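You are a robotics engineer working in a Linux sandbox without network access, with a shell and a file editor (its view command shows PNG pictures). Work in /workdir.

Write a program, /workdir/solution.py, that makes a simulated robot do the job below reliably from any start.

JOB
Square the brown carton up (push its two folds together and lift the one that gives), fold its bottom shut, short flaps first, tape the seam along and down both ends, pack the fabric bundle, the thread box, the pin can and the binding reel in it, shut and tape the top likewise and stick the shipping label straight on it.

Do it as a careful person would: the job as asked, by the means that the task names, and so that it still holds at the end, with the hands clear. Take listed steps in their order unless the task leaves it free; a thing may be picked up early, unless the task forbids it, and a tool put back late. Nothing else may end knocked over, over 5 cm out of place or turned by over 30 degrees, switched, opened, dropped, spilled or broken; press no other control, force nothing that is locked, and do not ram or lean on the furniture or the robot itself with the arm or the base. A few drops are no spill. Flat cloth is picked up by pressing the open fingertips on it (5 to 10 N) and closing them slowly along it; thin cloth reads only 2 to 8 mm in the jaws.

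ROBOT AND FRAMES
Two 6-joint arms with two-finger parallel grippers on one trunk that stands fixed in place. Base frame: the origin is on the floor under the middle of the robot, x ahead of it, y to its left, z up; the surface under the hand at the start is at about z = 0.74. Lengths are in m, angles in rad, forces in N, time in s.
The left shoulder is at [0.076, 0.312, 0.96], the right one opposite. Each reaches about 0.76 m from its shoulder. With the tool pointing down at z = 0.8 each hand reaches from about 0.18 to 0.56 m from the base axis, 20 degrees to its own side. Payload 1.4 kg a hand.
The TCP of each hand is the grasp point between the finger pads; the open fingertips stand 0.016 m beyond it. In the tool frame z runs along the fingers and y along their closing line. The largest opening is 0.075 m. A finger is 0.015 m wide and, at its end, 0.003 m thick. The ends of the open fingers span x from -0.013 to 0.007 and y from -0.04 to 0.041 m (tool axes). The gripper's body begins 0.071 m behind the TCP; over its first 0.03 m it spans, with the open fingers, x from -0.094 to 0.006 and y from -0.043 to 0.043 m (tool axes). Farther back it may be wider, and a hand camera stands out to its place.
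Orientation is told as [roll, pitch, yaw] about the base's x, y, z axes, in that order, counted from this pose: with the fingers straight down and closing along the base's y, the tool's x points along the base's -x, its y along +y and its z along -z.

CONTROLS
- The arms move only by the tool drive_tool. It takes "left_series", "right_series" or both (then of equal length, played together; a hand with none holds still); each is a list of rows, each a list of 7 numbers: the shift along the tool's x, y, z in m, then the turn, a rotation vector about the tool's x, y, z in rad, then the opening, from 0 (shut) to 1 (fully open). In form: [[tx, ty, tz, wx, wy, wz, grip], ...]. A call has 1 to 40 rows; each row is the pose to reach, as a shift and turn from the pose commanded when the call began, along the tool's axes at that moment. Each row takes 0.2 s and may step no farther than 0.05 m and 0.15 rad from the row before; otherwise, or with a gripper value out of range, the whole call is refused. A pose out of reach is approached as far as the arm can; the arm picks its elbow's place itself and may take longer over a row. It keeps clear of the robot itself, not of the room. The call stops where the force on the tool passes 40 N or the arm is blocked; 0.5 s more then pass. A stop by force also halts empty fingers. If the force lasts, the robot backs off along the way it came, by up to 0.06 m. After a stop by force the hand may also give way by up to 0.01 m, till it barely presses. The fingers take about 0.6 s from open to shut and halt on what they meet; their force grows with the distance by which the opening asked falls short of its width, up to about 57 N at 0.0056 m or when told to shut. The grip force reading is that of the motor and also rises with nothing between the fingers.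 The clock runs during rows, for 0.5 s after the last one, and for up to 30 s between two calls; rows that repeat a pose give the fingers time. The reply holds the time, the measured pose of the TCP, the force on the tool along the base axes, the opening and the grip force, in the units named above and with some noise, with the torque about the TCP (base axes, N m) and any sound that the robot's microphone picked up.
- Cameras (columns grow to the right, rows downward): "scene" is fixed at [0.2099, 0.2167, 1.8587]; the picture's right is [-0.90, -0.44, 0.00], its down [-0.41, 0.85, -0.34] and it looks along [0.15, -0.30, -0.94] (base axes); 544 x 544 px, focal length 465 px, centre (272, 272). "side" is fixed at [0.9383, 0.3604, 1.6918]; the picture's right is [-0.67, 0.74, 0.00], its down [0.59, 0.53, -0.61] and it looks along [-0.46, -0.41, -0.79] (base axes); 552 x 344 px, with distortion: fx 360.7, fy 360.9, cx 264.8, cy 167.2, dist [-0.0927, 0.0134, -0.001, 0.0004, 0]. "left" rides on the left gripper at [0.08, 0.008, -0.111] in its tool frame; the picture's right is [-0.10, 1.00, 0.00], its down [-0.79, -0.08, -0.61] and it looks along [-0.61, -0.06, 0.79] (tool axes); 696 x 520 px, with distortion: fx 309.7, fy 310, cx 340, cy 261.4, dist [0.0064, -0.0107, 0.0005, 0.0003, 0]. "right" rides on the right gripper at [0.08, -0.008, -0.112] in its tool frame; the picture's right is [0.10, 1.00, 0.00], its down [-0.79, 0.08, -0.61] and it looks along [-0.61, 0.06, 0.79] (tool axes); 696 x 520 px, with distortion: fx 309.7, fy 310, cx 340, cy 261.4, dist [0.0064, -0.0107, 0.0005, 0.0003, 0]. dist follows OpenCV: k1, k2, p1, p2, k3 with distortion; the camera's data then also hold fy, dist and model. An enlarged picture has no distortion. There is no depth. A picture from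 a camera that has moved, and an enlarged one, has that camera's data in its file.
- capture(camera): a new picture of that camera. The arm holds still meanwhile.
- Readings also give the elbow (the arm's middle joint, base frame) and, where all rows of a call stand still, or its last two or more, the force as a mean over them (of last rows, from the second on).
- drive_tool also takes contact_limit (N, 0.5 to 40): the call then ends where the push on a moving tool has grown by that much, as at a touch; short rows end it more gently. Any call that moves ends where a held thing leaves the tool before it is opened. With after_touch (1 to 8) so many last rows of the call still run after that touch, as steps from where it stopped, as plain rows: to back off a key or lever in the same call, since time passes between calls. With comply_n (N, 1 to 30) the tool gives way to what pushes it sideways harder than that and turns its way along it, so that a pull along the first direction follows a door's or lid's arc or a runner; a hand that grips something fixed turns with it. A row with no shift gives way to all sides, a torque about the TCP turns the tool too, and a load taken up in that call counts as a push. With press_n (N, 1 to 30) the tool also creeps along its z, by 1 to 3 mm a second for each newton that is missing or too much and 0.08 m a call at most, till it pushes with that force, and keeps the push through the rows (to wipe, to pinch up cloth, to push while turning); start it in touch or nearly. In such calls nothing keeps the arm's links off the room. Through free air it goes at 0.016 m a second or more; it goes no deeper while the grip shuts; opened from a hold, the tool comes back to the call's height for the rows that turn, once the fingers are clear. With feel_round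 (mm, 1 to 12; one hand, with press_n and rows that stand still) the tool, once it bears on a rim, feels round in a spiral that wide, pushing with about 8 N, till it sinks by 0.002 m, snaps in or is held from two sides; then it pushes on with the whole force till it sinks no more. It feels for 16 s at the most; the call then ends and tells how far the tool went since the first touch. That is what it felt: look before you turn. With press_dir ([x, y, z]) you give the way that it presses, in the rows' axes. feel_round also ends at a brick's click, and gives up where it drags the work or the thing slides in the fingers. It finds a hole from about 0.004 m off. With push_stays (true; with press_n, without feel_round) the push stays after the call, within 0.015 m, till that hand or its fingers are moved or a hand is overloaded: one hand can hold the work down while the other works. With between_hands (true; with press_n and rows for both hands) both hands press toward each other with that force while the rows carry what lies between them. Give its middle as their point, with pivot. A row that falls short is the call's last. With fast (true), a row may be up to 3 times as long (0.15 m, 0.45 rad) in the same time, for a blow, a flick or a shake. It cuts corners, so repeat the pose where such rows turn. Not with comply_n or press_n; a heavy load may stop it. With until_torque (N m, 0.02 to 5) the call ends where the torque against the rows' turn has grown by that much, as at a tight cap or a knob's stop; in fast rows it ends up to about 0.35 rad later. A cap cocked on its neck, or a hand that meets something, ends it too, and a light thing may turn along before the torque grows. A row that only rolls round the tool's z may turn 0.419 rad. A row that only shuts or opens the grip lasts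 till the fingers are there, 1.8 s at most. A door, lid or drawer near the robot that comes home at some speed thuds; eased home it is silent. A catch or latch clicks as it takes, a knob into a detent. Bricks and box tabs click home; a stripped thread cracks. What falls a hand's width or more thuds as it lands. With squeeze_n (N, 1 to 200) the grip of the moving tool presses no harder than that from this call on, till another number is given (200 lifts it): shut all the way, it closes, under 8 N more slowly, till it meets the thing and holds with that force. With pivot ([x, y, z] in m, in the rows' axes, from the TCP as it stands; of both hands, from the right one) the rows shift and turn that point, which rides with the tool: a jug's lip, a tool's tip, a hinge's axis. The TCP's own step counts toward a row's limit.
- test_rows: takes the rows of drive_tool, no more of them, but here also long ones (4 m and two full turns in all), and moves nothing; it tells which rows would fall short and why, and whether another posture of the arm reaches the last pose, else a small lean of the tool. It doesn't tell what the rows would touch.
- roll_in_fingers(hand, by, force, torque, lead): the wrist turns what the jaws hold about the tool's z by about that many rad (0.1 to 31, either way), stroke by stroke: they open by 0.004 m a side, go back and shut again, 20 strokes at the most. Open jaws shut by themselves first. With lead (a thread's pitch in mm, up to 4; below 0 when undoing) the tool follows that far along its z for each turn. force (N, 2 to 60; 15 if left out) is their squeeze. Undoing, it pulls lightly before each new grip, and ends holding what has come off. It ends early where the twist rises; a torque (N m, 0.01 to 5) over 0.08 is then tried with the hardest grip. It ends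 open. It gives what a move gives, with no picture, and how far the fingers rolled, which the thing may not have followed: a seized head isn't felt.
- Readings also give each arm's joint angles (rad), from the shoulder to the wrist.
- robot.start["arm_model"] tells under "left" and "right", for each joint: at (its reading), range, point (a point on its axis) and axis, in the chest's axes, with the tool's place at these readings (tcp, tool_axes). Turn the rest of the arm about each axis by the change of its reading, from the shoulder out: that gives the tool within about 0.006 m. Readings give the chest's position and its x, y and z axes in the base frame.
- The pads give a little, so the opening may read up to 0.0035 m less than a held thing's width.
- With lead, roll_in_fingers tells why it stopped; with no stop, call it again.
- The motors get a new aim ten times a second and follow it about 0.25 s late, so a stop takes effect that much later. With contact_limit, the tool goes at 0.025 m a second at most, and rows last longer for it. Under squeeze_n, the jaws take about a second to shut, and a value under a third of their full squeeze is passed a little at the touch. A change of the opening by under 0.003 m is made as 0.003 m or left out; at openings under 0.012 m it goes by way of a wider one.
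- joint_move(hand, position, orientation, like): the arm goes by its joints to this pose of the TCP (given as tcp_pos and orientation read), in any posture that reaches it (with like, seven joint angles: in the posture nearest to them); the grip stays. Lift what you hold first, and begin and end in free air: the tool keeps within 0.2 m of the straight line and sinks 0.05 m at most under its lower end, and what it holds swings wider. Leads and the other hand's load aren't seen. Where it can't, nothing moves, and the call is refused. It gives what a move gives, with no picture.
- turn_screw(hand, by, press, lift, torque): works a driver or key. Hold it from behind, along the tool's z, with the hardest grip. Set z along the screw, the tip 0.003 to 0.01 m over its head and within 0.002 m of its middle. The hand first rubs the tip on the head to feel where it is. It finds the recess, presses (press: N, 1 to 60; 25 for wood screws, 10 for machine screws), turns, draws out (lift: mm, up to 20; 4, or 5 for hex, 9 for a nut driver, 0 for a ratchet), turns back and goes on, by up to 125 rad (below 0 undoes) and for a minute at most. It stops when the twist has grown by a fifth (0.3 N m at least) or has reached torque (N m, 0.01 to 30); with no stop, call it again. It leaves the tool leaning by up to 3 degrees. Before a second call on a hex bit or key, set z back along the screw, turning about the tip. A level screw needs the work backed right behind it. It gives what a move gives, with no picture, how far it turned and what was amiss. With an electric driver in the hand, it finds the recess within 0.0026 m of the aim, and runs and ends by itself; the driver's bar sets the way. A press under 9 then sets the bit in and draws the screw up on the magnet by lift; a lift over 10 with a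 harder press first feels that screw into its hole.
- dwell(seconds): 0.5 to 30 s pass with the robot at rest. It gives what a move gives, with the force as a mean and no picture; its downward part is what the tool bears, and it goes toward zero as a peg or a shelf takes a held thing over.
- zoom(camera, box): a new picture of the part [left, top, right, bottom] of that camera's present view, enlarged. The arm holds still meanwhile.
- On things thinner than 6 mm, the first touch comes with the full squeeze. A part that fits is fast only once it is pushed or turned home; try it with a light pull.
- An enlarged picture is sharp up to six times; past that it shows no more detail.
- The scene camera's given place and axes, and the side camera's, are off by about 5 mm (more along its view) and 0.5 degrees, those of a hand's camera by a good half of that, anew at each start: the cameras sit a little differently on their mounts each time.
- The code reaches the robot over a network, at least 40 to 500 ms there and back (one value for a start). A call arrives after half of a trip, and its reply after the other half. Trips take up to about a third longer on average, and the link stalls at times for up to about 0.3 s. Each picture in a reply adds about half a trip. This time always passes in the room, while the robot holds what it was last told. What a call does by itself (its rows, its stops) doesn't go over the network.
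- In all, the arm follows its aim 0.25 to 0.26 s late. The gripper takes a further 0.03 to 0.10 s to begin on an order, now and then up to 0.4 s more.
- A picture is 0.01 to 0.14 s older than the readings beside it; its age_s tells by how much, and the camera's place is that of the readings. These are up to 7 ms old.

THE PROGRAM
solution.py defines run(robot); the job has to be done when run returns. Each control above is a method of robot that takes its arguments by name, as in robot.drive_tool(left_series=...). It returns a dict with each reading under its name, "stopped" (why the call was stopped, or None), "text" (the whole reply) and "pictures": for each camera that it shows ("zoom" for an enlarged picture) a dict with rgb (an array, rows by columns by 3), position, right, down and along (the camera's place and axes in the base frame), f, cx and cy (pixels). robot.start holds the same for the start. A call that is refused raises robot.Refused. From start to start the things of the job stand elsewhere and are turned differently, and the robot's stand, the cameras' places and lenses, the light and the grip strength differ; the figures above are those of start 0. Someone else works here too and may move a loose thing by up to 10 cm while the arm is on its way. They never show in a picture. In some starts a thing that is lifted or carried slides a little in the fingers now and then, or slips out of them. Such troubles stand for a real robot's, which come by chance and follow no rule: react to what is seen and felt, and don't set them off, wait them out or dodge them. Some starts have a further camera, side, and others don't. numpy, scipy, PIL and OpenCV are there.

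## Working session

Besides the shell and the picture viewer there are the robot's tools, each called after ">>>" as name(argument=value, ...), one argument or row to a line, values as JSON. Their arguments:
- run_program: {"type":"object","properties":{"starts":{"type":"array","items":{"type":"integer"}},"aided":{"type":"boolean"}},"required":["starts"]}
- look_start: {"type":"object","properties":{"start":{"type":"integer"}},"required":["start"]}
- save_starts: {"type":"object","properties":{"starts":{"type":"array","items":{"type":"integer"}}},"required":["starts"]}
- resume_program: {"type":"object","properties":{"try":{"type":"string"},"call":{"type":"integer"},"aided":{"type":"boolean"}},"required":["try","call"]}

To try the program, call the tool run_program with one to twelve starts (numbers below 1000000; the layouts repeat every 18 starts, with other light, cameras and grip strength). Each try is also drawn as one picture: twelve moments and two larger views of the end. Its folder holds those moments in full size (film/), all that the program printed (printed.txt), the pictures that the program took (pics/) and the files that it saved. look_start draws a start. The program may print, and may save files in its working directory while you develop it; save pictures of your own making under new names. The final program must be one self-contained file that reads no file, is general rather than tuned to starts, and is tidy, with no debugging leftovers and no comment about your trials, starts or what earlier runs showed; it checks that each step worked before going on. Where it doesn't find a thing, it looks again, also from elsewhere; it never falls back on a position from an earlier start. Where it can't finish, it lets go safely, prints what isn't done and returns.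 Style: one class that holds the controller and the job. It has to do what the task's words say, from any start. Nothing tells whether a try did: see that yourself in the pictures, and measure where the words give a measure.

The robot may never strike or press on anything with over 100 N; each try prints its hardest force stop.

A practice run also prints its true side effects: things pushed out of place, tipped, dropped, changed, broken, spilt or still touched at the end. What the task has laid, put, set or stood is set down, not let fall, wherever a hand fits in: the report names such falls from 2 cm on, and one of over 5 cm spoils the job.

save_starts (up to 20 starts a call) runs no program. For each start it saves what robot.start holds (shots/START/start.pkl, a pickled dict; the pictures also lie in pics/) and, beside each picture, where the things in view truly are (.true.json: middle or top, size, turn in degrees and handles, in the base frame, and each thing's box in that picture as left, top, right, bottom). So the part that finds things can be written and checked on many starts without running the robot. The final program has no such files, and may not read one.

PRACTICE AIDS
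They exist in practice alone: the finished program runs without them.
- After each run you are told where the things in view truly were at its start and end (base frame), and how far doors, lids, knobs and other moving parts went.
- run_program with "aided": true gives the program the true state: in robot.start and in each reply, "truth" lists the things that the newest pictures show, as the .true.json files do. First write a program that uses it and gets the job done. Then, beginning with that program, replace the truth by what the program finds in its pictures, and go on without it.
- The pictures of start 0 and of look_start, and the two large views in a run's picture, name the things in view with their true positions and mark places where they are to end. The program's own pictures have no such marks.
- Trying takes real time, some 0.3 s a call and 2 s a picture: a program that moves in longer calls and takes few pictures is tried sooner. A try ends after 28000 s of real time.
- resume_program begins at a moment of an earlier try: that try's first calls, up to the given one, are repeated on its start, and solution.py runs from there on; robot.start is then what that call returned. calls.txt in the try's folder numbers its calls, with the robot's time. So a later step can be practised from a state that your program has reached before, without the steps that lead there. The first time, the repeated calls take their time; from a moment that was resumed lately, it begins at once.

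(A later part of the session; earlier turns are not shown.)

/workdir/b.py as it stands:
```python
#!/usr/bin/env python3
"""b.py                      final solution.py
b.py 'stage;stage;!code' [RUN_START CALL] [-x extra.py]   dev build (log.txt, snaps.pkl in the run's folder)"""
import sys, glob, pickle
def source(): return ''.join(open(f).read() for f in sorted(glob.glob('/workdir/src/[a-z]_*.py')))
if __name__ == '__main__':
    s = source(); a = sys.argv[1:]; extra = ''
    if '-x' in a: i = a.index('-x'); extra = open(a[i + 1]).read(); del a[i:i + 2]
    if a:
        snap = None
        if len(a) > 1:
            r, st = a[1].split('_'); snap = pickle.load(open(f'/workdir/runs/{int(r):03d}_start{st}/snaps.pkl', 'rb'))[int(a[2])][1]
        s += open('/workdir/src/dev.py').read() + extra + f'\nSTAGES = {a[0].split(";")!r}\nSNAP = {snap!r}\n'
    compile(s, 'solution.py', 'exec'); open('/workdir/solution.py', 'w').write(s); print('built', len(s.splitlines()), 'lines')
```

```bash
cd /workdir && cat src/b_vis.py
```

```text
# ---------------------------------------------------------------- pictures

# A picture, balanced so that the table is white, with its camera's pose (right, down, along) and lens.
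View = namedtuple('View', 'p R focal centre bend image')
# A picture redrawn as seen from straight above: rows run along x and columns along y, 1 mm apart.
Plan = namedtuple('Plan', 'corner image')
WORKTOP = vec(.5, 0, 0), vec(.35, .75)  # the middle and the half size of what is looked at

CORNERS = np.array([(1, *signs) for signs in itertools.product((-1, 1), repeat=3)])
EDGE_MARKS = [(np.insert(vec(1, *signs), axis, t), np.eye(4)[axis]) for axis, count in ((1, 18), (2, 8))
              for signs in itertools.product((-1, 1), repeat=2) for t in np.linspace(-.9, .9, count)]
OPEN_TIPS = np.array([(.007, -.039, .001), (.007, .039, .001)])
EDGE_POINTS, EDGE_RUNS = np.array(EDGE_MARKS).swapaxes(0, 1)


def table_colour(rgb):
    pixels = rgb[::4, ::4].reshape(-1, 3).astype(float)
    grey = pixels[np.ptp(pixels, axis=1) < .22 * pixels.max(1)]
    if len(grey) < 50:
        return np.full(3, 180.)
    return np.median(grey[grey.sum(1) >= .7 * np.percentile(grey.sum(1), 90)], axis=0)


def view_of(picture):
    rgb = np.asarray(picture['rgb'])
    axes = Rotation.from_matrix(np.column_stack([picture[k] for k in ('right', 'down', 'along')])).as_matrix()
    return View(vec(*picture['position']), axes, vec(picture['f'], picture.get('fy', picture['f'])),
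                vec(picture['cx'], picture['cy']) - .5, tuple(picture.get('dist', (0, 0)))[:2],
                (rgb / table_colour(rgb)).astype(np.float32))


def project(view, points):
    local = (points - view.p) @ view.R
    flat = np.clip(local[..., :2] / np.maximum(local[..., 2:], 1e-3), -1.5, 1.5)
    square = (flat ** 2).sum(-1, keepdims=True)
    return flat * (1 + view.bend[0] * square + view.bend[1] * square ** 2) * view.focal + view.centre


def ground(view, pixels, z):
    """Where the rays through these pixels meet the level z."""
    flat = (pixels - view.centre) / view.focal
    rays = np.concatenate([flat, np.ones_like(flat[..., :1])], -1) @ view.R.T
    return view.p + rays * (z - view.p[2]) / np.minimum(rays[..., 2:], -1e-3)


def sample(image, pixels, order=1, outside=0):
    return map_coordinates(image, [pixels[..., 1], pixels[..., 0]], order=order, cval=outside)


def plan_of(view, middle, half, z):
    corner = middle[:2] - half
    x, y = np.meshgrid(*[c + np.arange(round(h * 2000)) / 1000 for c, h in zip(corner, half)], indexing='ij')
    pixels = project(view, np.stack([x, y, np.full_like(x, z)], -1)).astype(np.float32)
    return Plan(corner, cv2.remap(view.image, pixels, None, cv2.INTER_LINEAR))


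def shares(image):
    """The shares of red, green and blue in each pixel, and its brightness."""
    smooth = cv2.GaussianBlur(image, (0, 0), .8)
    total = smooth.sum(2) + .05
    return (*np.moveaxis(smooth, 2, 0) / total, total / 3)


def brownness(image):
    r, g, b, _ = shares(image)
    return np.clip(np.minimum(r - g, g - b) / .07 - .15, 0, 1)


def bare(image):
    r, g, b, light = shares(image)
    return (np.ptp([r, g, b], axis=0) < .05) & (light > .62)


def disc(diameter):
    return cv2.getStructuringElement(cv2.MORPH_ELLIPSE, (diameter, diameter))


def clear(image):
    """Where a plan's image shows bare table, with no print or edge."""
    light = cv2.GaussianBlur(image.mean(2), (0, 0), 1)
    return bare(image) & (cv2.morphologyEx(light, cv2.MORPH_BLACKHAT, disc(9)) < .1)


def patches(plan, mask, bridge=3):
    """The pose, with x along the longer side, and the size of the rectangle round each patch."""
    mask = cv2.morphologyEx(mask.astype(np.uint8), cv2.MORPH_OPEN, np.ones((2, 2)))
    count, labels, stats, _ = cv2.connectedComponentsWithStats(cv2.dilate(mask, disc(bridge)))
    for i in range(1, count):
        if stats[i, cv2.CC_STAT_AREA] > 300:
            points = np.argwhere((labels == i) & (mask > 0)).astype(np.float32) - .5
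            middle, size, angle = cv2.minAreaRect(points)
            pose = lying(*(plan.corner + vec(*middle) / 1000), angle + 90 * (size[1] > size[0]))
            yield pose, vec(max(size), min(size)) / 1000


def patch_like(plan, mask, size, bridge=3, slack=.022):
    """The pose of the patch that has about this size, or None."""
    misfits = [(abs(found - size[:2] - .003).max(), pose) for pose, found in patches(plan, mask, bridge)]
    misfit, pose = min(misfits, key=lambda pair: pair[0], default=(1, None))
    return pose if misfit < slack else None


def bright_disc(plan, radius):
    """The pose of a printed disc that is brighter than what lies all round it, or None."""
    light = cv2.GaussianBlur(plan.image[..., 1], (0, 0), 1)
    score = np.zeros_like(light)
    for angle in range(0, 360, 10):
        inner, outer = (np.roll(light, (-round(r * cos(angle)), -round(r * sin(angle))), (0, 1))
                        for r in (radius * 1000 - 2.5, radius * 1000 + 2.5))
        score += np.clip((inner - outer) / .06, -1, 1) / 36
    score *= cv2.erode(light, disc(25)) < .85 * cv2.dilate(light, disc(25))
    score *= cv2.blur(plan.image.min(2), (31, 31)) > .75
    score = cv2.GaussianBlur(score, (0, 0), 1)
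    best = np.unravel_index(score.argmax(), score.shape)
    return lying(*(plan.corner + vec(*best) / 1000), 0) if score[best] > .7 else None


def detect_item(name, view, middle, half, floor=TABLE):
    size = ITEMS[name]
    if name == 'binding reel':
        return bright_disc(plan_of(view, middle, half, floor + size[2]), size[0] / 2)
    plan = plan_of(view, middle, half, floor + size[2] * (1 if name == 'fabric bundle' else .55))
    r, g, b, light = shares(plan.image)
    if name == 'fabric bundle':
        return patch_like(plan, (b - g > .025) & (r - g > .08) & (r > b) & (light > .55), size, 51)
    if name == 'thread box':
        return patch_like(plan, g - np.maximum(r, b) > .025, size, 45)
    return patch_like(plan, b - np.maximum(r, g) > .06, size, 15, .014)


def detect_gun(view, middle, half):
    def red_part(z, size):
        plan = plan_of(view, middle, half, TABLE + z)
        r, g, b, _ = shares(plan.image)
        return patch_like(plan, (r - np.maximum(g, b) > .2) & (abs(g - b) < .08), size, slack=.018)

    hub, handle = red_part(.055, vec(.073, .073)), red_part(GUN_MIDDLE, vec(.13, .03))
    if hub is None or handle is None:
        return None
    along = handle.R[:, 0] * np.sign((hub.p - handle.p) @ handle.R[:, 0])
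    origin = handle.p + along * ((hub.p - handle.p) @ along - GUN_ROLL[0])
    gun = lying(*origin[:2], bearing(along))
    return gun if norm((on(inverse(gun), hub).p - GUN_ROLL)[:2]) < .012 else None


def detect_label(view, middle, half):
    """The label, bright with the dark feeder on three sides; x points away from its free end."""
    plan = plan_of(view, middle, half, TABLE + LABEL_HEIGHT)
    light = plan.image.mean(2)[::3, ::3]
    dark = ((light < .6) & (light > .02)).astype(np.float32)
    grid = np.dstack([*np.mgrid[-30:31, -30:31] * .003, np.zeros((61, 61))])
    found = []
    for yaw in range(-90, 91, 6):
        x, y, _ = np.moveaxis(grid @ turn(Z, yaw), 2, 0)
        paper = (abs(x) < .057) & (abs(y) < .038)
        feeder = (x > -.025) & (x < .075) & (abs(y) < .056) & ~paper
        score = cv2.filter2D(dark, -1, feeder / feeder.sum() - paper / paper.sum())
        found.append((score.max(), *np.unravel_index(score.argmax(), score.shape), yaw))
    score, *cell, yaw = max(found)
    if score < .55:
        return None
    label = fit_label(view, lying(*(plan.corner + vec(*cell) * .003), yaw, TABLE + LABEL_HEIGHT))
    return label and shifted(label, -Z * LABEL_HEIGHT)


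def detect(name, view, middle, half):
    if name == GUN:
        return detect_gun(view, middle, half)
    return detect_label(view, middle, half) if name == LABEL else detect_item(name, view, middle, half)


def silhouette(view, blocks, shrink=1):
    mask = np.zeros([n // shrink for n in view.image.shape[:2]], np.uint8)
    for corners in (project(view, CORNERS @ blocks) + .5) / shrink - .5:
        cv2.fillConvexPoly(mask, cv2.convexHull(np.int32(corners * 16)), 1, shift=4)
    return mask


def edge_points(blocks):
    return (EDGE_POINTS @ blocks).reshape(-1, 3)


def match_outline(view, blocks, inside, shade, usable, reach):
    """Which edge points lie on the blocks' outline, the edge found beside each, and its normal.

    `inside` is high on the thing; `shade` also falls at its edge and tells where exactly.
    """
    points, mask = edge_points(blocks), silhouette(view, blocks)
    pixels = project(view, points)
    run = project(view, points + (EDGE_RUNS @ blocks).reshape(-1, 3) * .01) - pixels
    normals = run[:, ::-1] * vec(1, -1) / (norm(run)[:, None] + 1e-9)
    ahead, behind = (sample(mask, pixels + normals * d, 0, 1) for d in (1.5, -1.5))
    which = np.flatnonzero(ahead != behind)
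    normals = (normals * np.where(ahead, -1, 1)[:, None])[which, None]
    steps = np.arange(-reach, reach + .1, .25 if reach < 4 else 1)
    line = pixels[which, None] + steps[None, :, None] * normals
    fall = sample(inside, line - normals * 2) - sample(inside, line + normals * 2)
    fall *= sample(usable, line + normals * 4, 0) * (fall > .35)
    if reach < 4:
        fall = (fall > 0) * (sample(shade, line - normals * .7) - sample(shade, line + normals * .7))
    found = fall.max(1, initial=0) > .03
    best = (fall * (1 - .4 * abs(steps) / reach)).argmax(1)
    return which[found], line[np.arange(len(best)), best][found], normals[found, 0]


def misses(view, points, match):
    which, edges, normals = match
    return ((project(view, points[which]) - edges) * normals).sum(1)


def fit_outline(view, shape, spread, inside, shade, usable, reaches):
    """The parameters for which the blocks `shape(parameters)` have the outline seen, and their match."""
    x = np.zeros(len(spread))
    for reach in reaches:
        match = match_outline(view, shape(x), inside, shade, usable, reach)
        x = least_squares(lambda x: np.r_[misses(view, edge_points(shape(x)), match), x / spread * reach / 5],
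                          x, loss='soft_l1', f_scale=max(reach / 8, .5), x_scale=spread, max_nfev=12).x
    return x, match


def fit_label(view, guess, droop=ZERO):
    """The label's pose in the plane of the guess, against a darker ground, or None."""
    def placed(x):
        return on(guess, lying(*x, 0))

    def shape(x):
        return blocks_on(placed(x), label_blocks(droop))

    blue = cv2.GaussianBlur(view.image[..., 2], (0, 0), .7)
    size = round(.007 * view.focal[0] / norm(view.p - guess.p)) | 1
    paper = np.clip(cv2.morphologyEx(blue, cv2.MORPH_CLOSE, disc(size)) * 2.5 - 1.5, 0, 1)
    x, match = fit_outline(view, shape, vec(.02, .02, 15), paper, blue, np.ones_like(blue),
                           (size * 2, size * 2, size, 3, 2))
    good = abs(misses(view, edge_points(shape(x)), match)) < max(1.5, size / 4)
    return placed(x) if good.sum() > 45 else None


def best_shift(view, blocks, evidence, far):
    """The level shift, up to `far`, that lays the blocks on the most evidence, and how much that is."""
    middle = blocks[:, 0].mean(0)
    mask = silhouette(view, blocks, 2)
    left, top, width, height = cv2.boundingRect(mask)
    if width == 0:
        return ZERO, -np.inf
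    pad = int(far * view.focal[0] / norm(view.p - middle) / 2) + 1
    window = np.pad(evidence, pad)[top:top + height + 2 * pad, left:left + width + 2 * pad]
    scores = cv2.matchTemplate(window, mask[top:top + height, left:left + width].astype(np.float32), cv2.TM_CCORR)
    _, score, _, place = cv2.minMaxLoc(scores)
    return ground(view, project(view, middle) + (vec(*place) - pad) * 2, middle[2]) - middle, score


def card_edges(view):
    return brownness(view.image), -cv2.GaussianBlur(view.image[..., 2], (0, 0), .7)


def fit_carton(view, guesses, usable, far):
    """The carton that explains the picture best, and how well, from 0 to 1."""
    brown, shade = card_edges(view)
    evidence = cv2.resize(((2 * brown - .8) * usable).astype(np.float32), None, fx=.5, fy=.5,
                          interpolation=cv2.INTER_AREA)
    evidence = cv2.GaussianBlur(evidence, (0, 0), 1)
    tried = [(*best_shift(view, panels(guess), evidence, far), guess) for guess in guesses]
    fits, parts = [], cv2.connectedComponents((brown * usable > .5).astype(np.uint8))[1]
    for shift, _, guess in sorted(tried, key=lambda t: -t[1])[:3]:
        start = shifted(guess, shift)
        shears = guess.skew > 3 and guess.up == guess.down == OPEN
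        x, _ = fit_outline(view, lambda x: panels(changed(start, *x)), vec(.02, .02, 10, 10)[:3 + shears],
                           brown, shade, usable, (12, 8, 5, 3))
        carton = changed(start, *x)
        mask = cv2.morphologyEx(silhouette(view, panels(carton)), cv2.MORPH_CLOSE, disc(9))
        near = cv2.morphologyEx(mask, cv2.MORPH_GRADIENT, disc(41)) * usable
        stray = np.isin(parts, parts[mask * parts > 0]) * (mask + near == 0)
        fits.append((carton, (brown * mask * near).sum() / ((np.maximum(brown, mask) * near + stray).sum() + 100)))
    return max(fits, key=lambda fit: fit[1])


def taped_share(view, carton):
    """How much of the upper seam shows tape, which is less blue than card, on both of its sides."""
    points = np.array([[place(rim(carton), vec(x, y, CARD)) for x in (-.06, -.005, .005, .06)]
                       for y in np.linspace(-.088, .088, 20)])
    blue = sample(shares(view.image)[2], project(view, points))
    return (blue[:, 1:3].max(1) < .85 * np.median(blue[:, ::3])).mean()


def table_edge(plan):
    """The line x = a + b * y along which the table ends toward the robot, as (a, b)."""
    mask = cv2.morphologyEx(bare(plan.image).astype(np.uint8), cv2.MORPH_OPEN, disc(15))[:, ::10]
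    x = plan.corner[0] + mask.argmax(0)[mask.any(0)] / 1000
    y = plan.corner[1] + np.flatnonzero(mask.any(0)) / 100
    lines = itertools.product(np.arange(.2, .45, .003), np.arange(-.4, .4, .01))
    return max(lines, key=lambda line: np.maximum(.006 - abs(line[0] + line[1] * y - x), 0).sum())


def fingertips(views, expected):
    """The pixels of the dark fingers' tips, which stay in place in all of a hand's views."""
    light, tips = np.percentile([view.image[..., 0] for view in views], 85, axis=0), []
    for left, top in expected.round().astype(int) - 18:
        window = light[top:top + 37, left:left + 37]
        dark = np.argwhere(window <= (window.min() + window[0].mean()) / 2)
        tips.append(dark[dark[:, 0] <= dark[0, 0] + 1].mean(0)[::-1] + (left, top - 1))
    return np.array(tips)


def likeness(known, seen, usable):
    """The best correlation of a plan's image with a larger one, and the shift that gives it."""
    known, seen = (cv2.GaussianBlur(image, (0, 0), 1.5) for image in (known, seen))
    size, spare = len(known), len(seen) - len(known)
    scores = [(0, 0, 0)]
    for i, j in itertools.product(range(0, spare + 1, 2), repeat=2):
        mask = usable[i:i + size, j:j + size]
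        if mask.mean() > .2:
            a, b = known[mask], seen[i:i + size, j:j + size][mask]
            a, b = (a - a.mean(0)).ravel(), (b - b.mean(0)).ravel()
            scores.append((a @ b / (norm(a) * norm(b) + 1e-6), i, j))
    score, i, j = max(scores)
    return score * (0 < i < spare and 0 < j < spare), vec(i - spare / 2, j - spare / 2, 0) / 1000


def hub_offset(view):
    """How far the dark ring round the gun's hub lies off its place, in a view given in the gun's frame."""
    def errors(offset):
        return norm(ground(view, pixels, GUN_HUB[2] + offset[2]) - GUN_HUB - offset) - HUB_RADIUS

    light, offset = cv2.GaussianBlur(view.image[..., 0], (0, 0), 1), ZERO
    dark = cv2.morphologyEx(np.log(light + .02), cv2.MORPH_BLACKHAT, disc(15))
    spokes = np.array([turn(Z, angle) @ X for angle in range(96, 265, 3)])[:, None]
    for reach in (.018, .01, .004):
        radii = HUB_RADIUS + np.linspace(-reach, reach, 150)[:, None]
        lines = project(view, GUN_HUB + offset + spokes * radii)
        depths = sample(dark, lines)
        pixels = lines[np.arange(len(lines)), depths.argmax(1)][depths.max(1) > .25]
        if len(pixels) < 20:
            return None
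        offset = least_squares(errors, offset, loss='soft_l1', f_scale=.0002, x_scale=.01).x
    return offset if np.median(abs(errors(offset))) < .0005 else None
```

```bash
cd /workdir && cat src/a_kin.py | sed -n 1,334p
```

```text
"""Squares a flat carton, tapes its bottom, packs it, tapes its top and labels it.

Lengths are in m, forces in N, joint angles in rad and all other angles in degrees.
A hand's pose is that of its fingertips. The arms are soft, so a force is exerted by
aiming each joint beyond its place by the torque wanted over its stiffness.
"""
import contextlib
import itertools
from collections import namedtuple

import cv2
import numpy as np
from scipy.ndimage import map_coordinates
from scipy.optimize import least_squares
from scipy.spatial.transform import Rotation

# ---------------------------------------------------------------- geometry

X, Y, Z = np.eye(3)
ZERO = np.zeros(3)
DOWN = np.diag([-1., 1., -1.])
TABLE = 0.74

Pose = namedtuple('Pose', 'p R')
# A waypoint: the grip (None keeps it) and the force exerted at the point `at` of the tool.
Way = namedtuple('Way', 'p R grip force at', defaults=(None, ZERO, ZERO))


def vec(*values):
    return np.array(values, float)


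def norm(v):
    return np.linalg.norm(v, axis=-1)


def unit(v):
    return v / norm(v)


def sin(degrees):
    return np.sin(np.radians(degrees))


def cos(degrees):
    return np.cos(np.radians(degrees))


def bearing(v):
    return np.degrees(np.arctan2(v[1], v[0]))


def rotation(vector):
    return cv2.Rodrigues(np.array(vector, float))[0]


def rotation_vector(R):
    return Rotation.from_matrix(R).as_rotvec()


def turn(axis, degrees):
    return rotation(axis * np.radians(degrees))


def pointing(z, x):
    """Tool axes with z as given and x as near as can be to the one given."""
    z = unit(z)
    x = unit(x - z * (x @ z))
    return np.column_stack([x, np.cross(z, x), z])


def lying(x, y, yaw, z=TABLE):
    return Pose(vec(x, y, z), turn(Z, yaw))


def on(frame, local):
    """A pose or waypoint given in a frame, told in the frame's parent."""
    placed = local._replace(p=frame.p + frame.R @ local.p, R=frame.R @ local.R)
    return placed._replace(force=frame.R @ local.force) if isinstance(local, Way) else placed


def place(frame, point):
    return frame.p + frame.R @ point


def inverse(pose):
    return Pose(-pose.R.T @ pose.p, pose.R.T)


def shifted(pose, by, **changes):
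    return pose._replace(p=pose.p + by, **changes)


def nudged(pose, error):
    """The pose after a shift and a rotation vector, both along its own axes."""
    return shifted(pose, pose.R @ error[:3], R=pose.R @ rotation(error[3:6]))


def between(a, b, share):
    return Pose(a.p + (b.p - a.p) * share, rotation(rotation_vector(b.R @ a.R.T) * share) @ a.R)


def carried(frame, balls):
    """Rows of x, y, z and radius, given in a frame, told in the frame's parent."""
    return np.column_stack([frame.p + balls[:, :3] @ frame.R.T, balls[:, 3]])


# ---------------------------------------------------------------- the arms

SIDE = {'left': 1., 'right': -1.}
OTHER = {'left': 'right', 'right': 'left'}
UPPER_ARM, FOREARM, FOREARM_BEND = 0.264, np.hypot(.245, .06), np.arctan2(.06, .245)
WRIST_LINK, WRIST_TO_TIP, TIP_TO_TCP = 0.074, vec(.044, 0, .1823), vec(0, 0, -.016)
FLANGE = np.array([[0, 0, 1.], [0, 1, 0], [-1, 0, 0]])
LOWEST = vec(-2.58, -1.535, FOREARM_BEND + .1, -1.535, .035, -2.059)
HIGHEST = vec(3., 2.059, 3.054, 1.535, 3.106, 2.059)
STIFFNESS = vec(80, 80, 80, 10, 10, 10)
FRICTION_LAG = vec(.004, .011, .010, .007, .007, .007)
JAWS = 0.075
TRUNK = np.array([(.095, y, .855, .07) for y in np.linspace(-.37, .37, 17)])


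def base(hand):
    return vec(.06, .3 * SIDE[hand], .96)


def outward(hand, p):
    """The level direction from the arm's base to a point."""
    return unit((p - base(hand)) * vec(1, 1, 0))


def chain(hand, q):
    """The fingertips' pose, a point on each joint's axis, and these axes."""
    side = SIDE[hand]
    swing = rotation(Z * -side * q[0])
    shoulder = base(hand) + swing[:, 0] * .02
    elbow = shoulder + swing @ vec(np.sin(q[1]), 0, np.cos(q[1])) * UPPER_ARM
    forearm = swing @ rotation(Y * (q[1] + q[2] - np.pi / 2))
    knuckle = elbow + forearm @ vec(.245, 0, .06)
    link = forearm @ rotation(Y * q[3])
    wrist = knuckle + link[:, 0] * WRIST_LINK
    R = link @ rotation(Z * side * (q[4] - np.pi / 2)) @ rotation(X * -side * q[5]) @ FLANGE
    points = np.array([base(hand), shoulder, elbow, knuckle, wrist, wrist])
    axes = np.array([-side * Z, *[swing[:, 1]] * 3, side * link[:, 2], -side * R[:, 2]])
    return Pose(wrist + R @ WRIST_TO_TIP, R), points, axes


def forward(hand, q):
    return chain(hand, q)[0]


def truly(hand, q, error):
    """The fingertips' pose at these readings, given the errors of the joints, the base and the tool."""
    pose = forward(hand, q + error[:6])
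    return shifted(pose, error[6:9] + pose.R @ error[9:12])


def solve(hand, pose):
    """Joint angles for a pose; they lie outside their ranges where it is out of reach."""
    side = SIDE[hand]
    wrist = pose.p - pose.R @ WRIST_TO_TIP - base(hand)
    yaw = np.arctan2(wrist[1], wrist[0])
    R = rotation(Z * -yaw) @ pose.R
    swerve, pitch = np.arcsin(np.clip(R[1, 2], -1, 1)), np.arctan2(-R[2, 2], R[0, 2])
    rest = (rotation(Y * pitch) @ rotation(Z * swerve)).T @ R @ FLANGE.T
    out = np.hypot(wrist[0], wrist[1]) - .02 - WRIST_LINK * np.cos(pitch)
    up = wrist[2] + WRIST_LINK * np.sin(pitch)
    bend = np.arccos(np.clip((out ** 2 + up ** 2 - UPPER_ARM ** 2 - FOREARM ** 2)
                             / (2 * UPPER_ARM * FOREARM), -1, np.cos(.09)))
    lift = np.arctan2(out, up) - np.arctan2(FOREARM * np.sin(bend), UPPER_ARM + FOREARM * np.cos(bend))
    elbow = bend + FOREARM_BEND
    return vec(-side * yaw, lift, elbow, pitch - lift - elbow + np.pi / 2,
               side * swerve + np.pi / 2, -side * np.arctan2(rest[2, 1], rest[1, 1]))


def margin(hand, *poses):
    """How far (rad) the joints stay from their limits in these poses; a straight elbow needs more."""
    q = np.array([solve(hand, pose) for pose in poses])
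    return min(((q - LOWEST) * vec(1, 1, .3, 1, 1, 1)).min(), (HIGHEST - q).min())


def eased(hand, way):
    """The waypoint with the tool leant outward, and rolled, as far as the arm's reach asks for."""
    for lean in range(0, 60, 2):
        leant = way._replace(R=turn(np.cross(outward(hand, way.p), Z), lean) @ way.R)
        roll = solve(hand, leant)[5]
        leant = leant._replace(R=leant.R @ rotation(Z * SIDE[hand] * (roll - np.clip(roll, -1.95, 1.95))))
        if margin(hand, leant) > .06:
            return leant
    return way


FINGER_BALLS = np.array([(0, -.004, .004), (-.004, -.02, .007), (-.008, -.036, .011), (-.028, -.036, .008),
                         (-.008, -.064, .015), (-.035, -.061, .014), (-.06, -.068, .013), (-.082, -.074, .011)])
PALM_BALLS = np.array([(x, y, -.091, .014) for x in (-.005, -.031, -.057, -.083) for y in (-.032, 0, .032)]
                      + [(-.044, 0, z, .033) for z in (-.121, -.151, -.182, -.216)]
                      + [(x, 0, -.134, .007) for x in (0, .025, .05, .075)] + [(.092, 0, -.136, .016)])


def hand_balls(pose, grip):
    """Balls that cover the gripper and its camera."""
    x, z, r = FINGER_BALLS.T
    fingers = [np.column_stack([x, side * (grip * JAWS / 2 + r * .8), z, r]) for side in (1, -1)]
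    return carried(pose, np.vstack([*fingers, PALM_BALLS]))


def arm_balls(hand, q, grip):
    """Balls that cover the whole arm."""
    pose, (_, shoulder, elbow, knuckle, wrist, _), axes = chain(hand, q)
    links = [(*(shoulder + (elbow - shoulder) * t), .04) for t in (.5, .75, 1)]
    links += [(*(elbow + (knuckle - elbow) * t), .033) for t in np.arange(1, 6) / 6]
    links += [(*knuckle, .045), (*(knuckle + wrist) / 2, .035)]
    links += [(*(wrist + axes[4] * SIDE[hand] * d), .032) for d in (.035, .068)]
    return np.vstack([hand_balls(pose, grip), links])


def ball_gap(a, b):
    return (norm(a[:, None, :3] - b[None, :, :3]) - a[:, None, 3] - b[None, :, 3]).min()


def level_gap(a, b):
    return ball_gap(a * vec(1, 1, 0, 1), b * vec(1, 1, 0, 1))


def post_gap(balls, posts):
    """The least distance between balls and upright cylinders (x, y, top, radius)."""
    aside = norm(balls[:, None, :2] - posts[None, :, :2]) - posts[None, :, 3]
    above = balls[:, None, 2] - posts[None, :, 2]
    outside = np.hypot(np.maximum(aside, 0), np.maximum(above, 0))
    return (outside + np.minimum(np.maximum(aside, above), 0) - balls[:, None, 3]).min()


# ---------------------------------------------------------------- the things

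# The carton's frame lies in the middle of its walls, with y along its length and z toward
# the flaps that are up. Its walls, and their flaps, go round as near, left, far, right.
Carton = namedtuple('Carton', 'p R skew up down')
HALF_LENGTH, HALF_WIDTH, HALF_HEIGHT, FLAP, CARD = .1015, .078, .0435, .0784, .0035
NEAR, LEFT, FAR, RIGHT = range(4)
END = {'left': LEFT, 'right': RIGHT}
OPEN, SHUT = (0, 0, 0, 0), (90, 90, 90, 90)
ON_ITS_SIDE = np.column_stack([Z, Y, -X])

GUN, LABEL = 'tape gun', 'shipping label'
ITEMS = {'fabric bundle': vec(.104, .053, .033), 'thread box': vec(.09, .046, .03),
         'pin can': vec(.052, .052, .026), 'binding reel': vec(.055, .055, .034)}
LABEL_THIRD, LABEL_WIDTH, LABEL_HEIGHT, LABEL_DROOP = .038, .076, .075, (0, 20, 25)
# The gun's frame lies on the table under the handle's front end, with x toward the roller.
GUN_MIDDLE, GUN_WEIGHT, HANDLE_WIDTH = .029, 3.9, .022
GUN_ROLL, GUN_ROLLER, ROLLER_RADIUS = vec(.06, .029, GUN_MIDDLE), vec(.167, -.03, GUN_MIDDLE), .012
GUN_HUB, HUB_RADIUS = vec(.06, .0267, .051), .036

# Upright cylinders (x, y, top, radius) that cover each thing; the label's cover its feeder.
POSTS = {name: np.array([(x * (length - width) * .55, 0, height, width * (.5 if length == width else .58))
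                         for x in (-1, 0, 1)]) for name, (length, width, height) in ITEMS.items()}
POSTS[GUN] = np.array([(x, 0, .045, .014) for x in np.linspace(-.117, 0, 7)]
                      + [(.06, .029, .058, .054), (.125, -.005, .055, .022), (.16, -.022, .058, .02)])
POSTS[LABEL] = np.array([(x, y, LABEL_HEIGHT, .02) for x in np.linspace(-.04, .07, 5)
                         for y in np.linspace(-.044, .044, 4)])
# Balls that cover each thing while it is carried.
BALLS = {name: POSTS[name] * vec(1, 1, .5, 1) for name in ITEMS}
BALLS[GUN] = np.array([(x, 0, GUN_MIDDLE, .018) for x in np.linspace(-.113, 0, 6)]
                      + [(*(GUN_ROLL + turn(Z, angle) @ X * .028), .033) for angle in range(0, 360, 60)]
                      + [(.13, -.005, GUN_MIDDLE, .027), (.16, -.022, GUN_MIDDLE, .028)])
BALLS[LABEL] = np.array([(x, y, z, .01) for x, z in ((-.04, 0), (0, -.005), (.05, -.02)) for y in (-.03, .03)])


def standing(x, y, yaw, skew=90, up=OPEN, down=OPEN):
    height = HALF_HEIGHT + (FLAP if down == OPEN else CARD / 2)
    return Carton(*lying(x, y, yaw, TABLE + height), skew, up, down)


def on_its_side(x, y, yaw, skew, down=OPEN):
    """The carton on a long wall with open flaps toward the robot; at a skew of 2 it is flat."""
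    height = HALF_WIDTH * sin(skew) + CARD
    return Carton(vec(x, y, TABLE + height), turn(Z, yaw) @ ON_ITS_SIDE, skew, OPEN, down)


def heading(carton):
    return bearing(np.cross(carton.R[:, 1], Z))


def changed(carton, dx, dy, yaw, skew=0):
    """The carton slid, turned and sheared by so much, still resting on the table."""
    rise = HALF_WIDTH * (sin(carton.skew + skew) - sin(carton.skew)) * carton.R[2, 0]
    return shifted(carton, vec(dx, dy, rise), R=turn(Z, yaw) @ carton.R, skew=carton.skew + skew)


def rim(carton):
    """The frame in the middle between the hinges of the upper long flaps."""
    return on(carton, Pose(Z * HALF_HEIGHT, np.eye(3)))


def blocks_on(frame, blocks):
    """Blocks, each a middle and three half edges, given in a frame, told in its parent."""
    placed = np.array(blocks) @ frame.R.T
    placed[:, 0] += frame.p
    return placed


def hinge(carton, wall):
    """The frame in the middle of a wall's upper crease, with x inward and z up."""
    if wall in (NEAR, FAR):
        middle = vec(sin(carton.skew), -cos(carton.skew), 0) * HALF_WIDTH * (wall - 1)
        return on(carton, lying(*middle[:2], 90 * wall, HALF_HEIGHT))
    return on(carton, lying(0, HALF_LENGTH * (2 - wall), carton.skew + 90 * (wall + 1), HALF_HEIGHT - CARD))


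def panels(carton):
    """The carton's walls and flaps as blocks."""
    blocks = []
    for wall in (NEAR, LEFT, FAR, RIGHT):
        half, height = (HALF_WIDTH, HALF_HEIGHT - CARD) if wall % 2 else (HALF_LENGTH, HALF_HEIGHT)
        middle = vec(-CARD / 2, 0, -height)
        local = [(middle, Y * half, Z * height, X * CARD / 2)]
        for end, angle in ((Z, carton.up[wall]), (-Z, carton.down[wall])):
            flap, face = end * cos(angle) + X * sin(angle), end * sin(angle) - X * cos(angle)
            local.append((middle + end * height + flap * FLAP / 2, Y * (half - .003),
                          flap * FLAP / 2, face * CARD / 2))
        blocks.append(blocks_on(hinge(carton, wall), local))
    return np.vstack(blocks)


def label_blocks(droop):
    """The label's thirds as blocks, each sloping down by its angle."""
    halves = np.array([turn(Y, angle) @ X * LABEL_THIRD / 2 for angle in droop])
    middles = 2 * halves.cumsum(0) - halves - X * 1.5 * LABEL_THIRD
    return [(middle, half, Y * LABEL_WIDTH / 2, ZERO) for middle, half in zip(middles, halves)]


def carton_posts(carton):
    grid = np.array([(1, a, b, 0) for a in np.linspace(-.9, .9, 7) for b in (-1, 0, 1)])
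    points = (grid @ panels(carton)).reshape(-1, 3)
    return np.column_stack([points, np.full(len(points), .01)])
```

```bash
cd /workdir && cat src/c_way.py; cat dr.py; cat sn.py; cat pic.py
```

```text
# ---------------------------------------------------------------- how the hands meet the things

HANDLER = {'fabric bundle': 'left', 'thread box': 'left', LABEL: 'left',
           'pin can': 'right', 'binding reel': 'right', GUN: 'right'}
# Where each item goes in the carton, and how far the hand leans away from the far wall.
SLOTS = {'fabric bundle': (.04, .039, 16), 'thread box': (-.024, .041, 0),
         'pin can': (.04, -.06, 16), 'binding reel': (-.023, -.046, 0)}
CREASE_YAW, SEAM_YAW, LABEL_YAW = -7, 51, 20
HOVER = .05
ON_END, ON_TOP = HALF_LENGTH + CARD + ROLLER_RADIUS, CARD + ROLLER_RADIUS


def parked(hand):
    return Way(vec(.174, .545 * SIDE[hand], .99), turn(Z, 65 * SIDE[hand]) @ DOWN)


def backed(way, distance, **changes):
    return shifted(way, -way.R[:, 2] * distance, **changes)


def above(hand, way, height):
    return eased(hand, shifted(way, Z * height, force=ZERO))


def pitched(way, axis, degrees):
    """The waypoint turned about its grasp point."""
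    R = turn(axis, degrees) @ way.R
    return shifted(way, (way.R - R) @ TIP_TO_TCP, R=R)


def poke(flat, y, z, lean=12, force=ZERO):
    """The left fingers' leading corners at a point over the flat carton's middle line."""
    R = pointing(vec(0, -sin(lean), -cos(lean)), -Y)
    return on(flat, Way(vec(0, y, z) - R[:, 0] * .007, R, .5, force))


def stop(flat, y, lean=0, force=ZERO):
    """The right fingertips on the table at the flat carton's middle line."""
    return on(flat, Way(Y * y, pointing(vec(.1, sin(lean), -cos(lean)), -X), .02, force))


def opened(flat, fold, angle, push):
    """Both hands on the folds of a carton that is open by this angle; its right fold is at y = fold."""
    across = vec(0, 2 * HALF_WIDTH + 2 * HALF_LENGTH * cos(angle), 2 * HALF_LENGTH * sin(angle))
    force = -unit(across) * push
    left = poke(flat, fold + across[1] + .006 * sin(angle), across[2] + .003, 12 + angle / 10, force)
    right = stop(flat, fold - .005, max(angle - 50, 0), vec(0, -force[1], -4))
    return {'left': eased('left', left), 'right': right}


def pinch(carton, wall, angle, along, out, lean, camera=1):
    """Jaws on both faces of an upper flap that is folded in by this angle."""
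    R = pointing(vec(0, sin(lean), -cos(lean)), Y * camera)
    flap = on(hinge(carton, wall), Pose(ZERO, turn(Y, angle)))
    return on(flap, Way(vec(-CARD / 2, along, out) - R @ TIP_TO_TCP, R))


def raising(hand, carton, goal, lean, along):
    """Waypoints up to the upper flap of a lying carton, and on till the carton stands at the goal."""
    start, end = (pinch(c, FAR, 0, along, .05, lean * SIDE[hand], -SIDE[hand]) for c in (carton, goal))
    grasp = pitched(start, carton.R[:, 1], 22)._replace(grip=.7)
    height, width, upright = end.p[2] - TABLE, 2 * HALF_WIDTH * sin(carton.skew), 94 if goal.down == SHUT else 91
    swing = [shifted(pitched(end, Y, angle - 90), vec(ahead, 0, up + height * (sin(angle) - 1) + width * cos(angle)))
             for angle, ahead, up in ((50, -.03, .012), (80, 0, .02), (upright, 0, .025))]
    return [backed(grasp, .065), grasp, shifted(pitched(start, carton.R[:, 1], 30), Z * .05), *swing,
            pitched(end, Y, upright - 90), backed(pitched(end, Y, -3), .065)]


def squaring_pinch(hand, carton):
    side = SIDE[hand]
    return pinch(carton, END[hand], 0, -.018 * side, .042, 15 * side, -side)


def long_pinch(carton, wall, angle, down=0):
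    along, out, lean = (-.083, .055, 52) if wall == FAR else (.086, .06, -74)
    return pinch(carton, wall, angle, along, out, lean)._replace(force=-Z * down)


def flap_push(carton, wall, along, R, angle, push=0, gap=0):
    """Fingertips on the outer face of an upper flap that is folded in by this angle."""
    flap = on(hinge(carton, wall), Pose(ZERO, turn(Y, angle)))
    return on(flap, Way(vec(-.006 - gap, along, .055), flap.R.T @ carton.R @ R, .02, X * push))


def short_push(hand, carton, angle, *push_and_gap):
    lean = np.interp(angle, (75, 120, 140), (30, 20, 8))
    R = pointing(vec(.25 * cos(lean), -SIDE[hand] * sin(lean), -cos(lean)), -X)
    return flap_push(carton, END[hand], -.02 * SIDE[hand], R, angle, *push_and_gap)


def long_push(hand, carton, angle, *push_and_gap):
    if hand == 'left':
        return flap_push(carton, FAR, -.02, pointing(vec(-.85, -1.1, -1), Y), angle, *push_and_gap)
    return flap_push(carton, NEAR, .02, pointing(vec(.8, 0, -1), -X), angle, *push_and_gap)


def short_hold(carton, z, down=0):
    """The open right hand across the ends of both short flaps."""
    return eased('right', on(rim(carton), Way(vec(-.028, 0, z), pointing(vec(.15, .15, -1), -X), 1, -Z * down)))


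def seam_hold(carton, z, down=0):
    """The open left hand across the seam."""
    return on(rim(carton), Way(vec(0, .045, z), pointing(vec(0, -.9, -1), Y), 1, -Z * down))


def brace(carton, z, down=0):
    """The left fingertips on the far flap, clear of the gun at the left end."""
    return on(rim(carton), Way(vec(.06, .06, z), pointing(vec(-.85, -1.1, -1), turn(Z, 95) @ X), .02, -Z * down))


def pad(hand, point, force=ZERO):
    """The back of a fingertip on a level face, where it has the best hold."""
    out = outward(hand, point)
    R = pointing(out * sin(38) - Z * cos(38), np.cross(Z, out) * SIDE[hand])
    return Way(point + Z * .002, R, 0, force)


def squeeze(hand, frame, x, z, pitch, push, gap=0):
    """The back of a fingertip on an end wall."""
    inward, slant = -Y * SIDE[hand], turn(Y, pitch) @ X
    R = pointing(inward * cos(52) + slant * sin(52), -slant) @ turn(Z, 90 * SIDE[hand])
    return on(frame, Way(vec(x, 0, z) - inward * (.108 + gap), R, 0, (inward + Z * .1) * push))


def item_grasp(name, yaw, lean):
    """The jaws round an item's upper part."""
    R = turn(Z, yaw) @ DOWN @ turn(Y, lean)
    return Way(Z * (ITEMS[name][2] - .016) - (R @ TIP_TO_TCP) * vec(.5, .5, 0), R, 1)


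def lowering(carton, name, grasp):
    """Waypoints that take an item from over the open flaps down to its slot."""
    hand, (x, y, lean) = HANDLER[name], SLOTS[name]
    way = on(lying(0, y, 90 * SIDE[hand] - bearing(grasp.R[:, 0]), 4 * CARD - HALF_HEIGHT), grasp)
    return [above(hand, on(carton, Way(way.p + X * x * share, turn(Y, -lean) @ way.R)), height)
            for share, height in ((0, .18), (0, .12), (.5, .08), (1, .045), (1, .002))]


def gun_grasp(lean, for_taping=False):
    """The jaws round the gun's handle; for taping, the camera lies over the roll."""
    R = pointing(vec(sin(lean), 0, -cos(lean)), X if for_taping else -X)
    return Way(vec(-.022 if for_taping else -.04, 0, GUN_MIDDLE) - R @ TIP_TO_TCP, R, .8)


def item_grasps(name, *leans):
    yaws = range(0, 360, 180 if ITEMS[name][0] > ITEMS[name][1] else 30)
    return [item_grasp(name, yaw, lean) for lean in leans for yaw in yaws]


def working_grasps(name):
    """The grasps with which the gun can tape, or the hand with an item fits into the carton."""
    return [gun_grasp(15, True)] if name == GUN else item_grasps(name, 11)


def moving_grasps(name):
    return [gun_grasp(lean) for lean in (15, 25, 35, 0)] if name == GUN else item_grasps(name, 12, -12, -28)


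def rolling(carton, grasp, y, z, tilt, force=ZERO):
    """The gun's roller at a point over the seam, with the handle tilted ahead by so much."""
    along, across = vec(0, -sin(tilt), -cos(tilt)), vec(0, -cos(tilt), sin(tilt))
    R = np.column_stack([along, across, -X])
    way = on(Pose(vec(0, y, z) - R @ GUN_ROLLER, R), grasp)
    return on(rim(carton), Way(way.p, way.R, None, force, grasp.R.T @ (GUN_ROLLER - grasp.p)))


def label_pinch(label, back=0, up=0):
    """The jaws round the label's free end."""
    return on(label, Way(vec(.012 - 1.5 * LABEL_THIRD - back, 0, up), pointing(vec(cos(25), 0, -sin(25)), -Y)))


def laying(spot, grasp, slope, height=0):
    """The label with its far edge in place, sloping up from there to the third that is held."""
    bend = LABEL_THIRD * vec(1.5 - 2 * cos(slope), 0, 2 * sin(slope)) + Z * height
    return on(on(spot, Pose(bend, turn(Y, 20))), shifted(grasp, X * LABEL_THIRD / 2))


def stamp(spot, x, z, down=0):
    """The open right hand across the label."""
    return on(spot, Way(vec(x, 0, z), pointing(vec(-.6, .15, -1), -X), .6, -Z * down))


def stamps(spot, *places):
    """Waypoints that press the label on at these places along it."""
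    return [stamp(spot, x, *step) for x in places for step in ((.012, 0), (0, 0), (0, 9), (0, 9), (0, 0), (.012, 0))]
#!/usr/bin/env python3
"""dr.py 'stages' starts...: kinematic dry run with perfect sensing; prints reach/clearance warnings. -v prints the log"""
import sys, pickle, os, numpy as np, b, traceback
V = '-v' in sys.argv; args = [a for a in sys.argv[1:] if a != '-v']
def one(n):
    g = {}; exec(b.source() + open('src/dev.py').read(), g); globals().update({k: v for k, v in g.items() if k[0] != '_' and k not in ('b', 'sys')})
    out = {}
    def where(): return '/'.join([f.name for f in traceback.extract_stack() if f.filename == '<string>' and f.name not in ('g', 'play', 'move', 'go', 'both', 'call', 'run', '<module>', '<genexpr>', '<lambda>', 'logged', 'attempt', 'work', 'job')][-2:])
    def warn(kind, v): k = (where(), kind); out[k] = min(out.get(k, 9), v)
    class Rb:
        Refused = OSError
        def __init__(s): s.start = pickle.load(open(f'shots/{n}/start.pkl', 'rb'))
        def drive_tool(s, **k):
            for h in SIDE:
                if h + '_series' in k:
                    a = np.array(k[h + '_series']); d = np.diff(np.vstack([np.zeros(7), a]), axis=0)
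                    if norm(d[:, :3]).max() > .05: warn('LONG ROW', 0)
                    T[0] += len(a) * .2 / (1 + ('left_series' in k and 'right_series' in k))
            T[0] += .7
            return {'stopped': None, 'text': '', **{h + '_joint angles': np.insert(solve(h, P.way[h]), 2, 0) for h in SIDE}, **{h + '_opening': .03 for h in SIDE}}
        def __getattr__(s, name): return lambda **k: {'stopped': None, 'pictures': {**s.start['pictures'], 'zoom': s.start['pictures']['scene']}}
    T = [0]; P = Packer(Rb()); P.overview = lambda: P.whole
    def search(name):
        import json, glob
        t = {x['name']: x for f in glob.glob(f'shots/{n}/**/*.true.json', recursive=True) for x in json.load(open(f))["things"]}
        t = t.get('red tape gun' if name == GUN else name) or (print(n, 'unknown', name) or {'centre': [.5, -.7], 'yaw': 0})
        P.things[name] = on(lying(*t['centre'][:2], t['yaw']), lying(-.03 * (name == GUN), -.018 * (name == GUN), 0, 0))
    P.search = search
    cache = f'/tmp/map{n}.pkl'
    if os.path.exists(cache): P.park(); P.__dict__.update(fancy(pickle.load(open(cache, 'rb'))))
    else: g['require'] = lambda *a: 0; P.map_table(); pickle.dump(plain({k: getattr(P, k) for k in ('things', 'carton', 'edge', 'room')}), open(cache, 'wb'))
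    pts = vec(.15, -.75) + np.dstack(np.indices((700, 1500))) / 1000; dep = P.over_table(pts)
    P.room = Plan(vec(.15, -.75), cv2.distanceTransform(((dep > 0) & (dep < .43) & (abs(pts[..., 1]) < .55)).astype(np.uint8), cv2.DIST_L2, 3) / 1000); P.survey = lambda *a: 0
    def req(c, m):
        if not c and any(w in m for w in ('reach', 'free way', 'no room', 'cannot be')): warn(m, 0)
    g['require'] = req
    def fc(*gs, **k):
        P.park(); P.carton = min(gs, key=lambda c: abs(c.skew - P.carton.skew)); return P.carton
    P.find_carton = fc; P.find = lambda name: P.things[name]; P.look_closely = P.gauge_gun = lambda *a: True
    g['snap'] = lambda *a: 0; g['fit_label'] = lambda v, guess, *a: guess; g['taped_share'] = lambda *a: 1; P.last_seen['carton'] = None
    mv = P.move
    def move(*st, **k):
        for s in st:
            a = dict(P.way); mv(s, **k)
            for h in s:
                qa = solve(h, P.way[h]); qa = qa + P.deflection(h, qa, P.way[h].force, P.way[h].at); m = min(margin(h, P.way[h]), (qa - LOWEST).min(), (HIGHEST - qa).min())
                if m < .04: warn('margin ' + h + ' j%d' % (1 + np.minimum(solve(h, P.way[h]) - LOWEST, HIGHEST - solve(h, P.way[h])).argmin()), m)
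            for t in (.33, .67, 1):
                B = {h: P.balls(h, solve(h, a[h]) * (1 - t) + solve(h, P.way[h]) * t, P.way[h].grip) for h in SIDE}
                if (d := ball_gap(*B.values())) < .022: warn('arms', d)
                for h in s:
                    if (d := post_gap(B[h], P.posts('carton', *P.things))) < .01: warn('trunk ' + h, d)
                    if LABEL in P.things and 'take_label' not in where() and (d := post_gap(B[h], carried(P.things[LABEL], POSTS[LABEL]))) < .012: warn('feeder ' + h, d)
    P.move = move
    if os.path.exists('dr_patch.py'): exec(open('dr_patch.py').read(), g, {'P': P})
    try:
        for name in args[0].split(';'): exec('self.' + name + '()' * (name[-1] != ')') if name[0] != '!' else name[1:], g, {'self': P})
    except Exception as e: out[('EXC', repr(e) + str([f.name for f in traceback.extract_tb(e.__traceback__)][-3:]))] = 0
    return '\n'.join([l for l in LOG if V or 'SPOT' in l or 'ZONE' in l] * ('-q' not in os.environ.get('Q', '')) + [f'{n}: {T[0]:.0f}s ' + '; '.join(f'{k[0]} {k[1]} {v:.3f}' for k, v in out.items())])
if __name__ == '__main__':
    from multiprocessing import Pool
    with Pool(2, maxtasksperchild=1) as p:
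        for r in p.imap(one, [int(a) for a in args[1:]] or range(18)): print(r)
import b; exec(b.source()+open('src/dev.py').read())
def snapshot(run,n):
    r,st=run.split('_'); s=pickle.load(open(f'runs/{int(r):03d}_start{st}/snaps.pkl','rb'))[n][1]
    P=Packer.__new__(Packer); _,t,d=pickle.loads(zlib.decompress(base64.b64decode(s))); P.__dict__.update(fancy(d)); return P,t
import json, glob
from PIL import Image
def picture(f):
    f=f.rsplit('.',1)[0]; d=json.load(open(f+'.json')); d['rgb']=np.array(Image.open(f+'.png').convert('RGB')); return view_of(d)
def blockgap(balls,blk):
    ax=np.array([unit(v) for v in blk[1:]]); h=norm(blk[1:]); d=abs((balls[:,:3]-blk[0])@ax.T)-h
    return (norm(np.maximum(d,0))-balls[:,3])
import sys,glob,re
def pic(run,call):
    r,st=run.split('_'); d=f'runs/{int(r):03d}_start{st}'
    L=[l.split() for l in open(d+'/calls.txt')]
    cams=[int(l[0]) for l in L if l[0].isdigit() and l[-1] in('zoom','capture')]
    F=sorted((f for f in glob.glob(d+'/pics/*.png') if not f.split('/')[-1].startswith('000_')),key=lambda f:int(f.split('/')[-1].split('_')[0]))
    assert len(F)==len(cams),(len(F),len(cams))
    return F[cams.index(max(c for c in cams if c<=call))]
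if __name__=='__main__': print(*[pic(*(a.split('@')[0],int(a.split('@')[1]))) for a in sys.argv[1:]])
```

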